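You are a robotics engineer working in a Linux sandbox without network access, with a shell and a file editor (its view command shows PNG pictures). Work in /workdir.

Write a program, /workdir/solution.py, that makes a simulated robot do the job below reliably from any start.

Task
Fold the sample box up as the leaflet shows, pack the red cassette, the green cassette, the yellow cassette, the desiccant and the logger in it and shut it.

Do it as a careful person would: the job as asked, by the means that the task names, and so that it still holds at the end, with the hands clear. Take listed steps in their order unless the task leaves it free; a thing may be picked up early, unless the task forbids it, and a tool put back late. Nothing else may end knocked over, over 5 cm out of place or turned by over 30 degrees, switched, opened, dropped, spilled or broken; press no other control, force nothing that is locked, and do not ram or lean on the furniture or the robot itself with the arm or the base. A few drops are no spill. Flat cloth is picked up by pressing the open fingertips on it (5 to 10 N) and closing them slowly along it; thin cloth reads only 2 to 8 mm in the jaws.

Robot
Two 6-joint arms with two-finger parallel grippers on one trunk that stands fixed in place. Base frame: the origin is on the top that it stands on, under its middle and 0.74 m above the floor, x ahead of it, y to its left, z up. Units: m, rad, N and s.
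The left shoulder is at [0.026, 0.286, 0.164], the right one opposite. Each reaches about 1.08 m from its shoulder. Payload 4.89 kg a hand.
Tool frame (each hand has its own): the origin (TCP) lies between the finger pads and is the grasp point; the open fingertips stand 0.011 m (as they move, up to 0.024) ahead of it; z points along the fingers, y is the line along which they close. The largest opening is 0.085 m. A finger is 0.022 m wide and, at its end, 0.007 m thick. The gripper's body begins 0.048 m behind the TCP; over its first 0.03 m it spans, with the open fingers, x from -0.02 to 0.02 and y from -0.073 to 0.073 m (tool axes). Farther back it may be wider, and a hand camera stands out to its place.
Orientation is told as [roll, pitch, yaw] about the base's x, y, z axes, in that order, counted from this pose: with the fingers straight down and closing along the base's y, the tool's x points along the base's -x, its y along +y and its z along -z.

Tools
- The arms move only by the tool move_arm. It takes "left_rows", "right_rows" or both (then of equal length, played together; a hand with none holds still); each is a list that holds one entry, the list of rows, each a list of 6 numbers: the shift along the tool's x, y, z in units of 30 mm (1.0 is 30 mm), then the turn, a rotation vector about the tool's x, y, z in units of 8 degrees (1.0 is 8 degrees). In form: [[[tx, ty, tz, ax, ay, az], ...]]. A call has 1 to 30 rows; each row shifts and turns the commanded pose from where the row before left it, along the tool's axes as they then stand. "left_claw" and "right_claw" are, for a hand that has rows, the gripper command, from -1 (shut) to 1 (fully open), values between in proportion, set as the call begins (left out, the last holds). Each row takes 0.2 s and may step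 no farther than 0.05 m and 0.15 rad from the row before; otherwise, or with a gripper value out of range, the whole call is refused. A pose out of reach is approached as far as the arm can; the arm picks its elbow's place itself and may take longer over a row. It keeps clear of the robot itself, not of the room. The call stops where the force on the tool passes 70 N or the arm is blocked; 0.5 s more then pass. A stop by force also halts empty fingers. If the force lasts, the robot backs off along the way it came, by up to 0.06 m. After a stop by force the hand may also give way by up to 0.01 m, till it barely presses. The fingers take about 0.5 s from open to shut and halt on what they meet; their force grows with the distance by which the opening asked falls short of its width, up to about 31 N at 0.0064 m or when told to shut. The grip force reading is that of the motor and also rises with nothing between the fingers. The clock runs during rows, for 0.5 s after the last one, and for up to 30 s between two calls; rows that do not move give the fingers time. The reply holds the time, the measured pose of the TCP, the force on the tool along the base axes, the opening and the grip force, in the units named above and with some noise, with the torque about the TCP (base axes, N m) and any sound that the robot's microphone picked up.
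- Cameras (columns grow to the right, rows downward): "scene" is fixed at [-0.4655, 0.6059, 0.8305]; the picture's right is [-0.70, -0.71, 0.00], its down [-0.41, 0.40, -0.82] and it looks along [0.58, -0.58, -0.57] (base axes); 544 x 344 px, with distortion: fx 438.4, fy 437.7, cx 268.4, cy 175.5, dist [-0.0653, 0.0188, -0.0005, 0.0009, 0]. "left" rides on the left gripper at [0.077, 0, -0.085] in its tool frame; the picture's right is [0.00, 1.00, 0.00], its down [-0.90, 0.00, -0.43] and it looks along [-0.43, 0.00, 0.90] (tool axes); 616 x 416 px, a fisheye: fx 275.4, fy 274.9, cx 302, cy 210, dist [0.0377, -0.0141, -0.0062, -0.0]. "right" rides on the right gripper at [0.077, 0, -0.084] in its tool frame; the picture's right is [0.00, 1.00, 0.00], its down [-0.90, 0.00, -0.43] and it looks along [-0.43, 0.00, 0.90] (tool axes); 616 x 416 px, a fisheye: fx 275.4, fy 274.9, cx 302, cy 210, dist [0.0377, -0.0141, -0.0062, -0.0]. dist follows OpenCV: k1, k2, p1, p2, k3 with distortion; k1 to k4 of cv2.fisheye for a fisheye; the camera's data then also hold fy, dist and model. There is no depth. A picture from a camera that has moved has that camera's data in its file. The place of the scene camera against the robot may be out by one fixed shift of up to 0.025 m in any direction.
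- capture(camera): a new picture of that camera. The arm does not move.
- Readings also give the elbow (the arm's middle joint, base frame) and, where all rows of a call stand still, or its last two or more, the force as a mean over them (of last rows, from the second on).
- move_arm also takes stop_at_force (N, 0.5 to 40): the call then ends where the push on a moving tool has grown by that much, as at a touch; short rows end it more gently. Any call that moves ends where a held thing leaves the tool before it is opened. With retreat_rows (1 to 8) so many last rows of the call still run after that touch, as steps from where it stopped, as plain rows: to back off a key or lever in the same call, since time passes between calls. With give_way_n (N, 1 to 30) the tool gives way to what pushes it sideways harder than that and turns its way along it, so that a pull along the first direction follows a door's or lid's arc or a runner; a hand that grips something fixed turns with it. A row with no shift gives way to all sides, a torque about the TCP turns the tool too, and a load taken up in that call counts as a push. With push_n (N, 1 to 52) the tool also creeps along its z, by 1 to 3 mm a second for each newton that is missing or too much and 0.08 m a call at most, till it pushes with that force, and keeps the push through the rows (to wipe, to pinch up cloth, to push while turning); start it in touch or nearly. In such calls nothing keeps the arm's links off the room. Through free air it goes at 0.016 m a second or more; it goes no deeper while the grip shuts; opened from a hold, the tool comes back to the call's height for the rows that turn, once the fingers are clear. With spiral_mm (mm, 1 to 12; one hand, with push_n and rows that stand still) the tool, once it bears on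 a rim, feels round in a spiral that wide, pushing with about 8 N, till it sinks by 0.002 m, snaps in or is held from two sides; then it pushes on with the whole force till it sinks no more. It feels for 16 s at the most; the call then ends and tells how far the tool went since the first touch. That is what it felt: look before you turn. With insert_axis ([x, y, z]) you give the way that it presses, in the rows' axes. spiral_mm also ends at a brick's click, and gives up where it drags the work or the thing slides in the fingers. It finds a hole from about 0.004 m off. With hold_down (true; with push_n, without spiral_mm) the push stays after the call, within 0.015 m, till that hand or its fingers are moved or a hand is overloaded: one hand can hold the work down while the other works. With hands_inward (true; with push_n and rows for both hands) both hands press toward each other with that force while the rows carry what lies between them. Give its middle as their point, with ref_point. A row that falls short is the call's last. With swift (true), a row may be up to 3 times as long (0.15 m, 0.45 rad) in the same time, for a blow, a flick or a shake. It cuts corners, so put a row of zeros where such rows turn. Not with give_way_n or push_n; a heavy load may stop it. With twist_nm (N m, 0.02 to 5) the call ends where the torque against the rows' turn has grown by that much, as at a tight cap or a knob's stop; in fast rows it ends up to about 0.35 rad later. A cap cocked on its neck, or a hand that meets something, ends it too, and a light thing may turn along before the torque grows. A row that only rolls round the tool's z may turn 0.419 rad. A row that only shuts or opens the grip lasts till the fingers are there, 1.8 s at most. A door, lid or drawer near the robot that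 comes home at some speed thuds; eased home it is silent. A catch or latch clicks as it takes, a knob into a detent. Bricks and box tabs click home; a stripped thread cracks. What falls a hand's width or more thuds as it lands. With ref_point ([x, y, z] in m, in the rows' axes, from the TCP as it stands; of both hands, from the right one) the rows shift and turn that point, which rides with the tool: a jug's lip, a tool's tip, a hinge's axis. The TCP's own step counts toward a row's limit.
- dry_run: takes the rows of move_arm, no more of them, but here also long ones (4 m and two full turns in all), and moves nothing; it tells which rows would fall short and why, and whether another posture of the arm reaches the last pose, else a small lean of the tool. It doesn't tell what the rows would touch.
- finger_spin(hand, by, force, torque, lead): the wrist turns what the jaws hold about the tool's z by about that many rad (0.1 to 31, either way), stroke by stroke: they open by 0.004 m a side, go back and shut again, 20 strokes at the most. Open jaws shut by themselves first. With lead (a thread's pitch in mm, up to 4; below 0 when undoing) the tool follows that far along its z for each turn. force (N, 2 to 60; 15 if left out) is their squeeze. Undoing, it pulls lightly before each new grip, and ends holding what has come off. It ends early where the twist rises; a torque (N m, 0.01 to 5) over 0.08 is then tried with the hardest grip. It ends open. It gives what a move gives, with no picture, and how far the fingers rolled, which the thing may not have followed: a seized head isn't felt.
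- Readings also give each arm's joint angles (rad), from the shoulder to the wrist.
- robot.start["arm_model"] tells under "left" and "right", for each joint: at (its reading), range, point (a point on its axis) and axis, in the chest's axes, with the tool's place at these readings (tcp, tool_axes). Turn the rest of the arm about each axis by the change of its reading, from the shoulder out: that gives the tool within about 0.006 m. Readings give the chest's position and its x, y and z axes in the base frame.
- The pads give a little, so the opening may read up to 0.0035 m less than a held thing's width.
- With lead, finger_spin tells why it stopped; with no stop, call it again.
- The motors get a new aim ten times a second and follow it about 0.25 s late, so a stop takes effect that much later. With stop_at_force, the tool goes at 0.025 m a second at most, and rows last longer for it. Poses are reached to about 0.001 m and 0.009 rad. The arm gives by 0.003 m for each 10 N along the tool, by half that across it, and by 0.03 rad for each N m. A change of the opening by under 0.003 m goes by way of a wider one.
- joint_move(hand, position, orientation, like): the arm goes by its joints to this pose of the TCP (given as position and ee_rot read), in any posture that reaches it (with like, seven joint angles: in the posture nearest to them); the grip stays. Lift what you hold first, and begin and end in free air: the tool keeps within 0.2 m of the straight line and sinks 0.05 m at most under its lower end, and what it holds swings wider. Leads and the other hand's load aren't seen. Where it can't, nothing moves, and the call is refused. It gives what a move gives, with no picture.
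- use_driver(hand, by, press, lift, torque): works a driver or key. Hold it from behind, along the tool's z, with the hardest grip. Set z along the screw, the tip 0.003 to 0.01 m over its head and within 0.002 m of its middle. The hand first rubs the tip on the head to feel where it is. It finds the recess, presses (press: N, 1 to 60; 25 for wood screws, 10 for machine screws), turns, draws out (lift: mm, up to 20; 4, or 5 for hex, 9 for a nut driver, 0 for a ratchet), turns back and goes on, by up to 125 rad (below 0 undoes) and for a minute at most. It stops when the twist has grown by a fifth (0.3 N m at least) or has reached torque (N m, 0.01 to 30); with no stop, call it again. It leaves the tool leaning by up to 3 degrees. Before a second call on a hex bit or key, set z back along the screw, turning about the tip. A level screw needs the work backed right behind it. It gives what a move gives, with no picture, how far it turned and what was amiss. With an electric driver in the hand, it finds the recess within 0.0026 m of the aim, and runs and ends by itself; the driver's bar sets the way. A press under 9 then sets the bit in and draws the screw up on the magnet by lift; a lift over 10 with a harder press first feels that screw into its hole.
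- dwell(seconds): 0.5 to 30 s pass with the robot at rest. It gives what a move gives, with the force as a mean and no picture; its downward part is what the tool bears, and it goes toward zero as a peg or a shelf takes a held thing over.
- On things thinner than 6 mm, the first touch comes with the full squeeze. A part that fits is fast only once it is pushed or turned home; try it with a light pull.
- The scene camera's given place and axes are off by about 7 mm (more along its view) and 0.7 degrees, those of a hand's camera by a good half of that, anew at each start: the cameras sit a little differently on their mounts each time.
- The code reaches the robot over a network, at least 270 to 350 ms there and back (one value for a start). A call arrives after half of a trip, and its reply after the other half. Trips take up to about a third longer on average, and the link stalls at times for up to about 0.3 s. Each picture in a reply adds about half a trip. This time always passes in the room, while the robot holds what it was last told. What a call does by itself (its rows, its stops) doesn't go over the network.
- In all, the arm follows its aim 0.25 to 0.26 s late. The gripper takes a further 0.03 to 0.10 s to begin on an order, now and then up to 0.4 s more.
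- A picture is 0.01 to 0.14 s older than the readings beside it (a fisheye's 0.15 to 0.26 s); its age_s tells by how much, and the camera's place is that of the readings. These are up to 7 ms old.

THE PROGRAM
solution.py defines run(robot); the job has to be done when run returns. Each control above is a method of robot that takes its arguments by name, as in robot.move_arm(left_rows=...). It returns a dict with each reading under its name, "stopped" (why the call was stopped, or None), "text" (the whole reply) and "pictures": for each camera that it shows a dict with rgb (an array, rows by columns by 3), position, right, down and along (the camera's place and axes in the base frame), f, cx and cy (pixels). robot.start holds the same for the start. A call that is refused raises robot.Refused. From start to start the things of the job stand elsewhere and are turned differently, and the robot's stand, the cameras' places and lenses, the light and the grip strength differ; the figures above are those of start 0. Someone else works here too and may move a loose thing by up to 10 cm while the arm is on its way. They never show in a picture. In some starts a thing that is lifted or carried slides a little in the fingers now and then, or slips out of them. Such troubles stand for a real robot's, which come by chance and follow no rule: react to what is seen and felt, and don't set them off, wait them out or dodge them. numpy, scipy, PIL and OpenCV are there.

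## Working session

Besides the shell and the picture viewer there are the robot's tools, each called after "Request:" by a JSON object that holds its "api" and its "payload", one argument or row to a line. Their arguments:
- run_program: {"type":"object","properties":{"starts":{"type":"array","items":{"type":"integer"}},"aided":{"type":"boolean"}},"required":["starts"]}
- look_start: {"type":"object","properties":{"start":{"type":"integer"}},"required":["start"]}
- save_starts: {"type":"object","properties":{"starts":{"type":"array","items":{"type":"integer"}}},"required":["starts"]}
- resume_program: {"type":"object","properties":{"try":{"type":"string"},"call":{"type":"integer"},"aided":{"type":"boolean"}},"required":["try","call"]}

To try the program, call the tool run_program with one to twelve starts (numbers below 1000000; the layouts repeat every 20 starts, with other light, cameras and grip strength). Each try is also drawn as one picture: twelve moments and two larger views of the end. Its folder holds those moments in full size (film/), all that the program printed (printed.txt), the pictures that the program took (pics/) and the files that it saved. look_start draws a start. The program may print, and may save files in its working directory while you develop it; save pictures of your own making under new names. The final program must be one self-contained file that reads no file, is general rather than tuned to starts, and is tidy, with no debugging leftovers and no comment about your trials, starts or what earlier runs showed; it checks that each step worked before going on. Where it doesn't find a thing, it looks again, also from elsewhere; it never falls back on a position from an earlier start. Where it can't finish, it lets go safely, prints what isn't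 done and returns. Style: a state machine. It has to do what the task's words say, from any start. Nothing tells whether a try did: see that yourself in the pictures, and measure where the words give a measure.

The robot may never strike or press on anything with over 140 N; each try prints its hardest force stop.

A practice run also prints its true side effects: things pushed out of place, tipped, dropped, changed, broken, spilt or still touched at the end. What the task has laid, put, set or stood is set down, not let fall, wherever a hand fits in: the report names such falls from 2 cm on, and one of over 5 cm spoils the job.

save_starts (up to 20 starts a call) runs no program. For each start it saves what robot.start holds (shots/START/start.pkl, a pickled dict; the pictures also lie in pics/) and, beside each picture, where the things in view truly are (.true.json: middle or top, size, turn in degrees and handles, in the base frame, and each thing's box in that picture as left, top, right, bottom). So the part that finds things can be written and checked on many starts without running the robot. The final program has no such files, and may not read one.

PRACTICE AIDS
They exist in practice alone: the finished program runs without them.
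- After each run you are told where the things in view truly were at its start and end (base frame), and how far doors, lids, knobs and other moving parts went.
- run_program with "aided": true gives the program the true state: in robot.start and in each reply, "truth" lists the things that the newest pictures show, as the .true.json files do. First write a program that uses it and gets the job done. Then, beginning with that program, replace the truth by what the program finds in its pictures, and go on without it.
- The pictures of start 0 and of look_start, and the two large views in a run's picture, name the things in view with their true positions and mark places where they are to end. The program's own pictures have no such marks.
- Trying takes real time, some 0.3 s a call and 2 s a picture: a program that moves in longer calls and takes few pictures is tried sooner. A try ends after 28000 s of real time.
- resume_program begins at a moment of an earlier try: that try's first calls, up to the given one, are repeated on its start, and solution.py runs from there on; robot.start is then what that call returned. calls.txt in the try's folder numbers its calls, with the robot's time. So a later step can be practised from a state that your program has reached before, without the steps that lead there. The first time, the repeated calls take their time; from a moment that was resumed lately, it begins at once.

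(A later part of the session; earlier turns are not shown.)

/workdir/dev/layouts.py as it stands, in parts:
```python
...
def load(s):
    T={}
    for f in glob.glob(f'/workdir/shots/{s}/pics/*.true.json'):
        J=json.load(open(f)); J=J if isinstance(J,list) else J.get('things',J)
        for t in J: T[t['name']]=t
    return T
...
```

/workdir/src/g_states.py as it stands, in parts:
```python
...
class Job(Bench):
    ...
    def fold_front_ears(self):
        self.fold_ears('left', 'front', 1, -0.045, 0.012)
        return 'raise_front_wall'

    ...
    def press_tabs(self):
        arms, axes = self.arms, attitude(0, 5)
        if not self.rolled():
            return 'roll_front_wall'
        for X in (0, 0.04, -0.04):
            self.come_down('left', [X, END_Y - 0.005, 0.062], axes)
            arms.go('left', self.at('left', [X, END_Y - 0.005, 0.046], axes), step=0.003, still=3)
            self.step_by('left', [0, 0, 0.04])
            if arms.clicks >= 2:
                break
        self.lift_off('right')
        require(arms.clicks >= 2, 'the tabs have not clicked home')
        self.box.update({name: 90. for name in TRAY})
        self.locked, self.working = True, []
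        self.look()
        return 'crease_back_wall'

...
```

```bash
cd /workdir; for s in 40 42 43 44 47 48 49 51 52 53 56 59; do echo "### $s"; grep -E "raise_front_wall" runs/067_start$s/moves.txt | grep -E "lift_edge|^#[0-9]+ raise_front_wall l|^#[0-9]+ .*\.raise_front_wall l" | sed -E 's/ (L|R)(B|F)E=[0-9]+//g; s/ [LR]S=[0-9]+//g; s/^(#[0-9]+) [a-z_]*\./\1 /; s/raise_front_wall/rfw/' | cut -c1-110 | head -4; done
```

```text
### 40
#257 lift_edge l -8.1 208.9 0.2 F 1 2 4 o0.0  | B(171,-21,0)
#258 lift_edge l -9.1 202.3 -0.0 F 1 13 5 o0.0  | B(171,-21,0)
#259 lift_edge l -6.0 186.9 51.2 F 2 5 1 o0.0  | B(171,-21,1) FW=18 IW=12 WT=13
#260 rfw l -5.9 168.2 54.6 F -1 4 3 o0.0  | B(171,-21,1) FW=4 IW=15 WT=52
### 42
#168 lift_edge l -9.2 207.1 -0.2 F -2 0 5 o0.1  | B(172,-20,0)
#169 lift_edge l -9.4 202.3 0.1 F 2 20 10 o0.1  | B(172,-20,0)
#170 lift_edge l -9.4 186.0 50.2 F -2 6 2 o0.1  | B(172,-20,0) FW=14 IW=14 WT=16
#171 rfw l -8.2 165.9 53.9 F 0 0 0 o0.1  | B(172,-20,0) IW=-2 WT=11
### 43
#212 lift_edge l -8.2 208.0 -0.0 F -2 1 4 o0.0  | B(172,-19,0)
#213 lift_edge l -8.4 202.1 0.2 F -1 11 7 o0.0  | B(172,-19,0)
#214 lift_edge l -6.9 185.5 51.5 F 0 0 -1 o0.0  | B(172,-19,0) FW=1 IW=-1 WT=-1
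#215 rfw l -7.1 165.8 56.9 F 0 0 0 o0.0  | B(172,-19,0) FW=1 IW=-1 WT=-1
### 44
#270 lift_edge l -12.1 209.4 -0.0 F -2 2 7 o0.0  | B(173,-19,0)
#271 lift_edge l -12.7 202.8 -0.0 F -2 12 6 o0.0  | B(173,-19,0)
#272 lift_edge l -8.1 186.5 51.3 F 0 1 0 o0.0  | B(173,-19,1) FW=1
#273 rfw l -9.6 166.7 55.3 F 1 0 0 o0.0  | B(173,-19,1) FW=1
### 47
#219 lift_edge l -7.2 208.5 -0.1 F 0 0 3 o0.0  | B(174,-21,0)
#220 lift_edge l -7.2 202.7 -0.0 F 0 13 5 o0.0  | B(174,-21,0)
#221 lift_edge l -7.4 187.2 52.0 F 0 3 0 o0.0  | B(174,-21,0) FW=19 IW=11 WT=12
#222 rfw l -7.4 167.8 56.8 F 1 3 2 o0.0  | B(174,-21,0) FW=8 IW=15 WT=49
### 48
#211 lift_edge l -6.7 209.8 0.1 F -1 0 4 o0.1  | B(172,-20,0)
#212 lift_edge l -6.5 202.7 0.2 F -1 11 8 o0.1  | B(172,-20,0)
#213 lift_edge l -6.9 187.3 51.1 F 2 6 1 o0.1  | B(172,-20,0) FW=17 IW=12 WT=13
#214 rfw l -7.0 166.9 55.4 F 0 4 3 o0.1  | B(172,-20,0) FW=4 IW=16 WT=53
### 49
#221 lift_edge l -8.3 206.7 0.4 F 0 0 0 o0.1  | B(172,-19,1)
#222 lift_edge l -8.0 202.0 -0.1 F 2 18 3 o0.1  | B(172,-19,1)
#223 lift_edge l -8.5 184.2 53.0 F 0 0 0 o0.1  | B(172,-20,1) FW=1 IW=-1 WT=-1
#224 rfw l -8.8 165.6 57.6 F 0 0 0 o0.1  | B(172,-20,1) FW=1 IW=-1 WT=-1
### 51
#162 lift_edge l -7.7 207.6 0.1 F 0 0 0 o0.0  | B(172,-18,0)
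#163 lift_edge l -8.3 202.1 0.2 F 1 18 3 o0.0  | B(172,-18,0)
#164 lift_edge l -8.5 185.4 53.5 F 0 4 1 o0.0  | B(172,-18,0) FW=18 IW=12 WT=14
#165 rfw l -7.9 165.3 56.6 F -1 1 0 o0.0  | B(172,-18,0) FW=3 WT=9
### 52
#168 lift_edge l -10.4 208.4 -0.1 F -2 0 6 o0.0  | B(171,-18,0)
#169 lift_edge l -10.3 202.4 -0.1 F 0 14 10 o0.0  | B(171,-18,0)
#170 lift_edge l -11.0 187.1 50.2 F -1 6 1 o0.0  | B(171,-18,0) FW=17 IW=12 WT=14
#171 rfw l -10.7 166.6 55.1 F 0 3 3 o0.0  | B(171,-18,0) FW=5 IW=15 WT=53
### 53
#198 lift_edge l -5.9 209.0 -0.0 F -1 0 4 o0.0  | B(171,-20,0)
#199 lift_edge l -7.1 202.4 0.2 F 0 14 9 o0.0  | B(172,-20,0)
#200 lift_edge l -7.3 186.0 52.2 F 0 0 0 o0.0  | B(172,-20,0) FW=1 IW=-1 WT=-1
#201 rfw l -7.2 167.1 55.7 F 0 0 0 o0.0  | B(172,-20,0) FW=1 IW=-1 WT=-1
### 56
#257 lift_edge l -6.8 209.2 0.1 F -3 2 7 o0.1  | B(171,-19,0)
#258 lift_edge l -7.5 202.7 -0.1 F 0 13 10 o0.1  | B(172,-19,0)
#259 lift_edge l -8.0 187.6 50.2 F -1 6 1 o0.1  | B(172,-19,0) FW=16 IW=13 WT=14
#260 rfw l -7.9 167.2 55.0 F -2 3 3 o0.1  | B(172,-19,0) FW=3 IW=14 WT=54
### 59
#247 lift_edge l -8.1 206.1 -0.0 F 0 0 1 o0.0  | B(171,-18,0)
#248 lift_edge l -7.8 201.8 -0.1 F 0 23 8 o0.0  | B(171,-18,0)
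#249 lift_edge l -8.1 185.1 52.9 F -1 5 2 o0.0  | B(171,-19,0) FW=16 IW=14 WT=17
#250 rfw l -7.6 163.2 58.3 F 0 -1 0 o0.0  | B(171,-18,0) IW=-2 WT=8
```

```bash
cd /workdir; for s in 40 42 43 44 49 53 56 59; do echo "### $s"; awk '/^== /{st=$2} st=="crease_back_wall"' runs/067_start$s/moves.txt | grep -E "lift_edge|crease_back_wall l|let_go" | sed -E 's/ (L|R)(B|F)E=[0-9]+//g; s/ [LR]S=[0-9]+//g; s/ (FW|IW|WT)=[0-9]+//g; s/^(#[0-9]+) [a-z_]*\./\1 /; s/crease_back_wall/cbw/' | cut -c1-130 | sed -n '3,9p'; done; for s in 42 51 59; do echo "## $s"; grep -E "raise_front_wall l" runs/067_start$s/moves.txt | sed -E 's/ (L|R)(B|F)E=[0-9]+//g; s/ [LR]S=[0-9]+//g; s/^(#[0-9]+) [a-z_]*\./\1 /; s/raise_front_wall/rfw/' | cut -c1-110 | head -5; done
```

```text
### 40
#317 lift_edge l 24.1 106.9 0.4 F -2 0 9 o0.1  | B(167,99,0)
#318 lift_edge l 24.0 101.7 0.4 F 2 18 6 o0.1  | B(167,99,0)
#319 lift_edge l 24.3 78.6 111.4 F -1 5 4 o0.1  | B(167,78,0,t40) BW=39
#320 cbw l 25.2 10.3 152.0 F 0 1 0 o0.1  | B(167,6,0,t93) LID=12
#321 cbw l 24.1 126.2 91.1 F 0 0 0 o0.1  | B(167,89,0,t28) BW=28
#322 cbw l 33.3 0.6 166.2 F 0 0 0 o0.1  | B(167,89,0,t28) BW=28
#324 cbw l 31.5 85.6 53.2 F -2 0 4 o0.1  | B(167,99,0)
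### 42
#270 lift_edge l 21.0 105.5 0.5 F -2 -2 6 o0.1  | B(168,100,0)
#271 lift_edge l 21.6 101.3 0.5 F 0 24 10 o0.1  | B(168,99,0)
#272 lift_edge l 21.4 78.2 111.4 F -1 6 3 o0.1  | B(168,78,0,t40)
#273 cbw l 20.3 9.9 152.5 F 0 0 -1 o0.1  | B(168,6,0,t93) LID=11
#274 cbw l 21.0 124.4 91.2 F 0 0 -1 o0.1  | B(168,89,0,t28)
#275 cbw l 27.4 -0.2 166.2 F 0 0 0 o0.1  | B(168,89,0,t28) BW=28
#277 cbw l 28.4 83.7 53.5 F 1 -1 1 o0.1  | B(168,99,0)
### 43
#353 lift_edge l 22.0 106.6 0.5 F 0 1 2 o0.1  | B(168,98,0)
#354 lift_edge l 21.4 101.8 0.7 F 0 17 6 o0.1  | B(169,97,0)
#355 lift_edge l 20.7 77.6 112.9 F 0 4 2 o0.1  | B(169,78,0,t38)
#356 cbw l 21.1 4.6 174.6 F -12 4 56 o0.1  | B(170,8,0,t91) LW=1
#357 cbw l 18.4 131.6 90.8 F -1 0 0 o0.1  | B(171,82,0,t31) BW=31 LW=1
#358 cbw l 27.8 8.3 163.9 F 0 0 0 o0.1  | B(171,82,0,t31) LW=1
#360 cbw l 26.7 87.1 53.7 F 0 0 2 o0.1  | B(170,95,0) LW=1
### 44
#358 lift_edge l 21.2 105.0 0.6 F -2 1 6 o0.2  | B(166,102,0)
#359 lift_edge l 20.8 102.5 0.3 F 0 18 8 o0.2  | B(166,98,0)
#360 lift_edge l 20.5 78.4 112.0 F 1 5 3 o0.2  | B(167,80,0,t37) BW=36 LID=1
#361 cbw l 20.6 4.6 174.6 F -15 3 62 o0.2  | B(168,10,0,t91)
#362 cbw l 20.1 49.1 149.2 F 1 0 1 o0.2 stopped in row 11 (left hand): the force on the tool passed its limit at 75 N (the reading
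#363 let_go l 19.0 48.9 177.6 F 0 0 0 o0.2  | B(168,62,0,t30) BW=30
#364 let_go r 34.8 -212.9 174.3 F 0 1 0 o0.1  | B(168,75,0) LID=-1
### 49
#335 lift_edge l 19.8 104.3 0.5 F -1 1 3 o0.0  | B(166,102,0)
#336 lift_edge l 19.8 101.6 0.5 F 0 22 6 o0.0  | B(167,99,0)
#337 lift_edge l 20.4 78.1 112.7 F 0 4 3 o0.0  | B(167,79,0,t40) LID=1
#338 cbw l 20.5 9.5 151.8 F -1 1 0 o0.0  | B(167,6,0,t94) LID=11
#339 cbw l 18.9 123.6 91.8 F 0 0 0 o0.0  | B(167,90,0,t28) BW=28
#340 cbw l 27.3 2.2 163.4 F 0 0 0 o0.0  | B(167,90,0,t28)
#342 cbw l 26.0 83.0 53.6 F 0 1 2 o0.0  | B(167,100,0)
### 53
#285 lift_edge l 23.3 106.7 0.3 F -2 0 8 o0.0  | B(167,99,0)
#286 lift_edge l 22.6 102.4 0.5 F 0 18 5 o0.0  | B(168,97,0)
#287 lift_edge l 22.6 78.4 112.1 F -2 4 4 o0.0  | B(167,78,0,t39)
#288 cbw l 22.3 7.3 173.2 F -8 10 56 o0.0  | B(168,7,0,t92) LW=1
#289 cbw l 20.4 135.4 91.0 F 0 1 0 o0.0  | B(169,78,0,t33) BW=33 LW=1
#290 cbw l 28.4 10.0 164.7 F 0 -1 0 o0.0  | B(169,78,0,t33) LW=1
#292 cbw l 28.2 89.4 53.2 F -1 0 3 o0.0  | B(169,93,0) LW=1
### 56
#317 lift_edge l 24.1 106.3 0.6 F -1 -1 3 o0.0  | B(168,100,0)
#318 lift_edge l 23.1 101.8 0.5 F 0 21 7 o0.0  | B(169,98,0)
#319 lift_edge l 22.7 78.8 111.9 F -1 4 4 o0.0  | B(169,78,0,t40) LID=2
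#320 cbw l 22.9 10.0 152.2 F -1 1 -2 o0.0  | B(169,6,0,t93) LID=11
#321 cbw l 23.3 125.4 91.0 F 0 0 0 o0.0  | B(169,88,0,t28)
#322 cbw l 29.7 0.5 165.8 F 0 0 0 o0.0  | B(169,88,0,t28) BW=28
#324 cbw l 30.0 84.3 53.6 F 1 -1 1 o0.0  | B(169,99,0)
### 59
#334 lift_edge l 21.9 104.2 0.6 F -2 0 4 o0.0  | B(168,100,0)
#335 lift_edge l 21.6 101.3 0.7 F 1 20 7 o0.0  | B(168,96,0)
#336 lift_edge l 20.9 78.6 112.2 F -2 5 3 o0.0  | B(168,76,0,t39) LID=2
#337 cbw l 21.6 10.4 152.8 F -1 0 0 o0.0  | B(168,5,0,t92) LID=10
#338 cbw l 20.7 127.6 90.6 F 0 1 -1 o0.0  | B(168,85,0,t29) BW=29
#339 cbw l 28.1 1.9 161.8 F 0 0 0 o0.0  | B(168,86,0,t29)
#341 cbw l 27.2 85.5 53.7 F -1 -1 1 o0.0  | B(168,96,0)
## 42
#171 rfw l -8.2 165.9 53.9 F 0 0 0 o0.1  | B(172,-20,0) IW=-2 WT=11
#172 rfw l -9.5 211.0 35.2 F 0 0 0 o0.1  | B(172,-20,0) IW=-2 WT=11
#173 rfw l -13.0 206.7 5.8 F -1 0 1 o0.1  | B(172,-20,0) IW=-2 WT=11
#174 rfw l -12.3 60.7 81.0 F 1 0 -1 o0.1  | B(172,-21,0) WT=17
#175 rfw l -13.3 192.1 69.7 F 0 0 -1 o0.1  | B(173,-20,0) IW=-1 WT=17
## 51
#165 rfw l -7.9 165.3 56.6 F -1 1 0 o0.0  | B(172,-18,0) FW=3 WT=9
#166 rfw l -7.9 210.7 37.1 F -1 -1 0 o0.0  | B(172,-18,0) FW=3 WT=9
#167 rfw l -12.5 207.3 8.8 F 0 0 0 o0.0  | B(172,-18,0) FW=3 WT=9
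#168 rfw l -11.9 60.4 84.2 F 0 0 2 o0.0  | B(172,-18,0) FW=84 IW=12 WT=44
#169 rfw l -12.2 192.3 72.9 F -1 1 2 o0.0  | B(172,-18,0) FW=41 IW=4 WT=22
## 59
#250 rfw l -7.6 163.2 58.3 F 0 -1 0 o0.0  | B(171,-18,0) IW=-2 WT=8
#251 rfw l -8.8 208.7 36.3 F 0 0 0 o0.0  | B(171,-18,0) IW=-2 WT=8
#252 rfw l -12.6 206.5 8.0 F -1 1 -1 o0.0  | B(171,-18,0) IW=-2 WT=8
#253 rfw l -9.9 59.3 83.2 F 0 0 1 o0.0  | B(171,-18,0) WT=10
#254 rfw l -11.2 191.3 73.1 F -1 0 0 o0.0  | B(171,-18,0) WT=10
```

```bash
cd /workdir; for s in 40 42 43 44 49 53 56 59; do echo "### $s"; awk '/^== /{st=$2} st~/wing/' runs/067_start$s/moves.txt | grep -E "fold_panel" | grep -oE "[LR]W=[0-9]+" | tr '\n' ' '; echo; grep -E "== (shut|pack|stand_clear)|END|TROUBLE" runs/067_start$s/log.txt | grep -v "== pack" | sed -E 's/ (L|R)(B|F)E=[0-9]+//g; s/ (FW|IW|WT)=[0-9]+//g' | cut -c1-150| tail -5; done; awk '/^== /{st=$2} st~/shut/' runs/067_start42/moves.txt | sed -E 's/ (L|R)(B|F)E=[0-9]+//g; s/ (FW|IW|WT)=[0-9]+//g;s/^(#[0-9]+) [a-z_]*\./\1 /' | grep -v stand_back| cut -c1-140 | sed -n '8,32p'
```

```text
### 40
LW=32 LW=11 LW=147 LW=148 LW=87 LW=87 LW=87 LW=87 LW=87 LW=87 LW=87 LW=87 LW=87 LW=87 LW=87 LW=87 LW=87 RW=31 LW=87 RW=10 LW=87 RW=151 LW=87 RW=151 LW=87 RW=89 
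!! TROUBLE fold_right_wing #383 not folded far enough: right wing
!! TROUBLE pack #463 stopped in row 7 (left hand): the held thing left the tool; the commanded pose is now the measured one
== shut #541 t=1223 BW=4 LS=90 RS=90
== stand_clear #600 t=1348 BW=87 FL=87 LS=90 LW=88 LID=92
END #601 BW=87 FL=87 LS=90 LW=88 LID=92 cpu 15
### 42
LW=38 LW=14 LW=148 LW=150 LW=88 LW=88 LW=88 LW=88 LW=88 LW=88 RW=30 LW=88 RW=9 LW=88 RW=142 LW=88 RW=143 LW=88 RW=84 
== shut #534 t=1236 FL=60 LS=90 LW=88 LID=20
!! TROUBLE shut #545 stopped in row 6 (right hand): the force on the tool passed its limit at 96 N (the readings are from after the stop) (hand on the
== shut #552 t=1272 FL=60 LS=90 LW=88 LID=21 RW=82
!! TROUBLE shut #576 the lid has not come over
END #578 BW=70 FL=60 LW=88 LID=28 RW=78 cpu 17
### 43
LW=1 LW=1 LW=34 LW=12 LW=143 LW=144 LW=85 LW=85 LW=85 LW=85 RW=33 LW=85 RW=11 LW=85 RW=152 LW=85 RW=153 LW=85 RW=90 
!! TROUBLE raise_front_wall #252 not folded far enough: front wall
!! TROUBLE raise_front_wall #280 not folded far enough: front wall
== shut #522 t=1255 BW=4 LS=89 RS=89
== stand_clear #581 t=1386 FL=87 LS=89 LW=88 LID=93
END #582 FL=87 LS=89 LW=88 LID=93 cpu 16
### 44

!! TROUBLE raise_front_wall #283 not folded far enough: front wall
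!! TROUBLE crease_back_wall #362 stopped in row 11 (left hand): the force on the tool passed its limit at 75 N (the readings are from after the stop);
!! TROUBLE crease_back_wall #383 the box has moved
!! TROUBLE crease_back_wall #394 the box has moved
END #420 BW=26 LS=90 cpu 15
### 49
LW=34 LW=12 LW=148 LW=148 LW=87 LW=87 LW=87 LW=87 LW=87 LW=87 LW=87 LW=87 LW=87 LW=87 LW=87 RW=35 LW=87 RW=12 LW=87 RW=152 LW=87 RW=152 LW=87 RW=90 
!! TROUBLE raise_front_wall #261 not folded far enough: front wall
!! TROUBLE fold_right_wing #398 not folded far enough: right wing
== shut #528 t=1227 BW=4 LS=90 RS=90
== stand_clear #587 t=1351 BW=87 FL=87 LS=90 LW=88 LID=92 RW=89
END #588 BW=87 FL=87 LS=90 LW=88 LID=92 cpu 15
### 53
LW=1 LW=1 LW=1 LW=35 LW=13 LW=146 LW=148 LW=87 LW=87 LW=87 LW=87 LW=87 LW=87 RW=34 LW=87 RW=12 LW=87 RW=143 LW=87 RW=144 LW=87 RW=84 
!! TROUBLE raise_front_wall #211 not folded far enough: front wall
!! TROUBLE pack #483 stopped in row 5 (left hand): the held thing left the tool; the commanded pose is now the measured one
== shut #527 t=1229 BW=3 LS=90 RS=89
== stand_clear #586 t=1358 FL=87 LS=90 LW=88 LID=93
END #587 FL=87 LS=90 LW=88 LID=93 cpu 15
### 56
LW=32 LW=11 LW=144 LW=146 LW=86 LW=86 LW=86 LW=86 LW=86 LW=86 RW=32 LW=86 RW=11 LW=86 RW=142 LW=86 RW=143 LW=86 RW=84 
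== shut #563 t=1298 FL=60 LS=90 LW=85 LID=22
!! TROUBLE shut #570 something is in the way of the fingers
== shut #577 t=1327 FL=60 LS=90 LW=85 LID=22 RW=83
!! TROUBLE shut #584 something is in the way of the fingers
END #586 BW=42 FL=60 LS=90 LW=85 LID=22 RW=83 cpu 16
### 59
LW=33 LW=12 LW=149 LW=150 LW=88 LW=88 LW=88 LW=88 LW=88 LW=88 LW=88 LW=88 LW=88 LW=88 LW=88 RW=28 LW=88 RW=8 LW=88 RW=149 LW=88 RW=149 LW=88 RW=88 
!! TROUBLE raise_front_wall #260 not folded far enough: front wall
!! TROUBLE fold_right_wing #399 not folded far enough: right wing
== shut #553 t=1281 BW=4 LS=90 RS=89
== stand_clear #612 t=1410 BW=88 FL=87 LS=90 LW=88 LID=93
END #613 FL=87 LS=90 LW=88 LID=93 cpu 15
#479 gently r 25.2 -286.1 108.2 F 0 -2 1 o0.0  | B(177,97,0) FL=87 LS=90 LW=88 LID=2
#480 gently r 24.9 -259.4 147.0 F 1 -1 1 o0.0  | B(177,97,0) FL=84 LS=90 LW=88 LID=4
#481 gently r 24.1 -223.5 180.3 F 0 -1 1 o0.0  | B(177,98,0) FL=83 LS=90 LW=88 LID=6
#482 gently r 25.4 -181.2 204.5 F 0 0 2 o0.0  | B(177,97,0) FL=79 LS=90 LW=88 LID=8
#483 gently r 25.1 -135.1 218.3 F 0 -1 1 o0.0  | B(177,97,0) FL=79 LS=90 LW=88 LID=10
#484 gently r 24.7 -85.5 221.7 F 0 0 1 o0.0  | B(177,97,0) FL=79 LS=90 LW=88 LID=11
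#485 start_lid r 24.1 -316.8 134.8 F 0 1 1 o0.0  | B(177,97,0) FL=60 LS=90 LW=88
#486 raise_lid r 9.3 -303.9 38.5 F 0 0 1 o0.0  | B(177,97,0) FL=65 LS=90 LW=88
#487 raise_lid r 10.0 -115.5 195.3 F 1 0 1 o0.0  | B(177,97,0) FL=60 LS=90 LW=88 LID=8
#488 gently r -9.8 -86.8 193.4 F 0 -1 0 o0.0  | B(177,97,0) FL=60 LS=90 LID=8 RW=84
#489 gently r -10.7 -64.7 184.6 F 1 -1 0 o0.0  | B(177,98,0) FL=60 LS=90 LID=14 RW=84
#490 gently r -9.7 -44.6 170.7 F -1 -2 1 o0.0  | B(177,98,0) FL=60 LS=90 LID=24 RW=84
#491 gently r -9.8 -28.1 155.5 F 0 -1 0 o0.0  | B(177,98,0) FL=60 LS=90 LW=88 LID=33 RW=84
#492 raise_lid l 42.9 83.0 34.3 F 0 0 0 o40.7  | B(177,98,0) FL=60 LS=90 LW=88 LID=33 RW=84
#493 raise_lid l 73.8 84.6 84.9 F 0 0 0 o40.7  | B(177,98,0) FL=60 LS=90 LW=88 LID=33 RW=84
#494 raise_lid l 67.0 139.4 151.3 F 1 0 1 o0.0  | B(177,98,0) BW=90 FL=60 LW=88 LID=33 RW=84
#495 gently r -8.8 -22.6 138.2 F 0 -1 1 o0.0  | B(177,105,0) BW=90 FL=60 LW=88 LID=40 RS=90 RW=83
#496 gently r -6.9 -38.2 119.6 F -1 -1 1 o0.0  | B(180,129,-1) BW=90 FL=60 LW=88 LID=40 RS=90 RW=83
#497 gently r -4.8 -43.8 111.5 F 1 -2 5 o0.0  | B(182,138,-2) BW=90 FL=60 LW=88 LID=41 RS=90 RW=82
#498 gently r -5.5 -51.0 102.2 F -1 -2 4 o0.0  | B(182,150,-2) BW=90 FL=60 LW=88 LID=41 RS=90 RW=82
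#500 let_go l 59.5 89.6 179.0 F 0 1 0 o0.0  | B(182,151,-2) BW=90 FL=60 LS=90 LW=88 LID=41 RS=90 RW=82
#501 let_go r -5.2 -92.3 176.2 F 1 0 1 o0.0  | B(185,192,-3) BW=72 FL=60 LW=88 LID=27 RW=82
== shut
#512 come_down l 80.6 -31.3 76.4 F 0 0 0 o45.2  | B(185,192,-3) BW=45 FL=60 LS=90 LW=88 LID=20
#513 come_down l 82.3 -30.4 29.1 F -1 1 1 o45.2 stopped in row 2 (left hand): TOUCH | B(185,192,-3) BW=45 FL=60 LS=90 LW=88 LID=20
```

```bash
cd /workdir; for s in 40 42 43 49 53 56 59; do awk '/^== /{st=$2} st~/wing/' runs/067_start$s/moves.txt | grep -E "fold_panel" | grep -E "W=1[3-6][0-9]" | sed -E 's/ (L|R)(B|F)E=[0-9]+//g; s/ (FW|IW|WT|LS|RS)=[0-9]+//g;s/^(#[0-9]+) [a-z_]*\./\1 /' | awk 'NR%2==1'; done;  for s in 42 43; do grep -A3 "== fold_right_wing" runs/067_start$s/log.txt | cut -c1-150; done; python - <<'E'
import pickle,glob
st=pickle.load(open(sorted(glob.glob('/workdir/shots/*/start.pkl'))[0],'rb'))
print(st.keys()); print(st['arm_model']['left'])
E
grep -h "the commanded" runs/06*/log.txt | sed -E 's/.*\): //' | cut -c1-200 | sort | uniq -c | sort -rn | head
```

```text
#354 fold_panel l 63.5 -238.3 15.4 F 2 1 5 o0.2  | B(140,109,-1,t2) BW=2 LW=147
#403 fold_panel r -65.1 -222.7 14.3 F -2 0 4 o0.0  | B(146,107,-1,t3) BW=3 LW=87 RW=151
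#305 fold_panel l 59.1 -242.8 16.3 F 0 2 5 o0.1  | B(137,112,0,t2) BW=2 LW=148
#327 fold_panel r -70.6 -220.0 17.0 F -2 -1 6 o0.0  | B(143,109,0,t3) BW=2 LW=88 RW=142
#391 fold_panel l 65.2 -238.1 16.4 F 2 1 4 o0.2  | B(138,108,0,t1) BW=1 LW=143
#411 fold_panel r -64.7 -219.0 14.5 F -2 -3 5 o0.0  | B(145,106,0,t2) BW=2 LW=85 RW=152
#370 fold_panel l 59.8 -240.6 15.6 F 3 -1 8 o0.2  | B(136,111,0,t2) BW=2 LW=148
#417 fold_panel r -63.3 -225.4 15.0 F -2 0 4 o0.2  | B(141,110,-1,t3) BW=3 LW=87 RW=152
#321 fold_panel l 62.7 -239.5 15.5 F 1 0 5 o0.0  | B(135,110,0,t1) BW=1 LW=146
#343 fold_panel r -67.2 -221.7 18.0 F -2 2 5 o0.0  | B(140,109,0,t2) BW=2 LW=87 RW=143
#353 fold_panel l 63.3 -240.6 16.2 F 1 0 5 o0.1  | B(138,110,0,t2) BW=2 LW=144
#375 fold_panel r -68.4 -221.4 17.6 F -1 1 4 o0.0  | B(142,109,0,t3) BW=2 LW=86 RW=142
#371 fold_panel l 59.6 -242.8 15.2 F 1 1 6 o0.0  | B(137,113,0,t2) BW=2 LW=149
#418 fold_panel r -68.8 -223.4 14.9 F -3 1 6 o0.0  | B(142,112,0,t3) BW=3 LW=88 RW=149
== fold_right_wing #313 t=746 FW=89 IW=90 LBE=87 LFE=90 LS=90 LW=88 LID=-1 RFE=90 WT=89
  #318 glance (138,111,0) err -1.0 1.4 -0.4 
  #335 read_box (142,111,-1) err -1.9 -0.8 0.6 
== fold_flap #335 t=805 FW=89 IW=90 LBE=87 LFE=90 LS=90 LW=88 LID=-1 RFE=90 WT=89
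== fold_right_wing #399 t=958 FW=89 IW=92 LBE=86 LFE=90 LS=89 LW=85 LID=-1 RFE=90 WT=87
  #404 glance (139,107,0) err -1.0 0.7 0.5  LW=91/85
  #419 read_box (143,108,0) err -1.0 0.3 0.0  LW=91/85
== fold_flap #419 t=1016 FW=89 IW=92 LBE=86 LFE=90 LS=89 LW=85 LID=-1 RFE=90 WT=87
dict_keys(['stopped', 'text', 't', 'left_position', 'left_ee_rot', 'left_force', 'left_wrist_torque', 'left_opening', 'left_grasp_force', 'left_joint angles', 'left_elbow', 'right_position', 'right_ee_rot', 'right_force', 'right_wrist_torque', 'right_opening', 'right_grasp_force', 'right_joint angles', 'right_elbow', 'chest position', 'chest axes', 'pictures', 'arm_model'])
{'at': [0.24766, 0.09983, 0.0, 1.67168, 1.77133, 1.57062, 0.24766], 'range': [[-2.96706, 2.96706], [-1.65806, 1.95477], [0.0, 0.0], [0.03491, 2.86234], [-1.15192, 4.76475], [-2.96706, 2.96706], [-3.05433, 3.05433]], 'point': [[0.06, 0.42, 0.0], [0.0262, 0.2862, 0.0], [0.0262, 0.2862, 0.0], [0.0993, 0.4028, 0.4229], [0.4717, 0.3086, 0.3448], [0.4406, 0.1855, 0.3448], [0.5375, 0.161, 0.2448]], 'axis': [[0.0, 0.0, -1.0], [0.2452, 0.9695, 0.0], [0.0, 0.0, 0.0], [0.2452, 0.9695, 0.0], [-0.2452, -0.9695, 0.0], [0.9695, -0.2452, 0.0], [0.0001, 0.0001, 1.0]], 'slides': [False, False, False, False, False, False, False], 'tcp': [0.5375, 0.161, 0.1027], 'tool_axes': [[-1.0, 0.0, 0.0001], [0.0, 1.0, -0.0001], [-0.0001, -0.0001, -1.0]]}
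      6 the force on the tool changed by as much as was asked; the commanded pose now lies on the row's line, as far along as the tool got
      4 the held thing left the tool; the commanded pose is now the measured one
      4 the arm was blocked (forearm on something outside); the commanded pose is now the measured one
      2 the force on the tool passed its limit at 70 N (the readings are from after the stop); the commanded pose is now the measured one
      1 the force on the tool passed its limit at 96 N (the readings are from after the stop) (hand on the other arm); the commanded pose is now the measured one
      1 the force on the tool passed its limit at 75 N (the readings are from after the stop); the commanded pose is now the measured one
      1 the force on the tool passed its limit at 73 N (the readings are from after the stop); the commanded pose is now the measured one
      1 the force on the tool passed its limit at 71 N (the readings are from after the stop); the commanded pose is now the measured one
      1 the arm was blocked; the commanded pose is now the measured one
```

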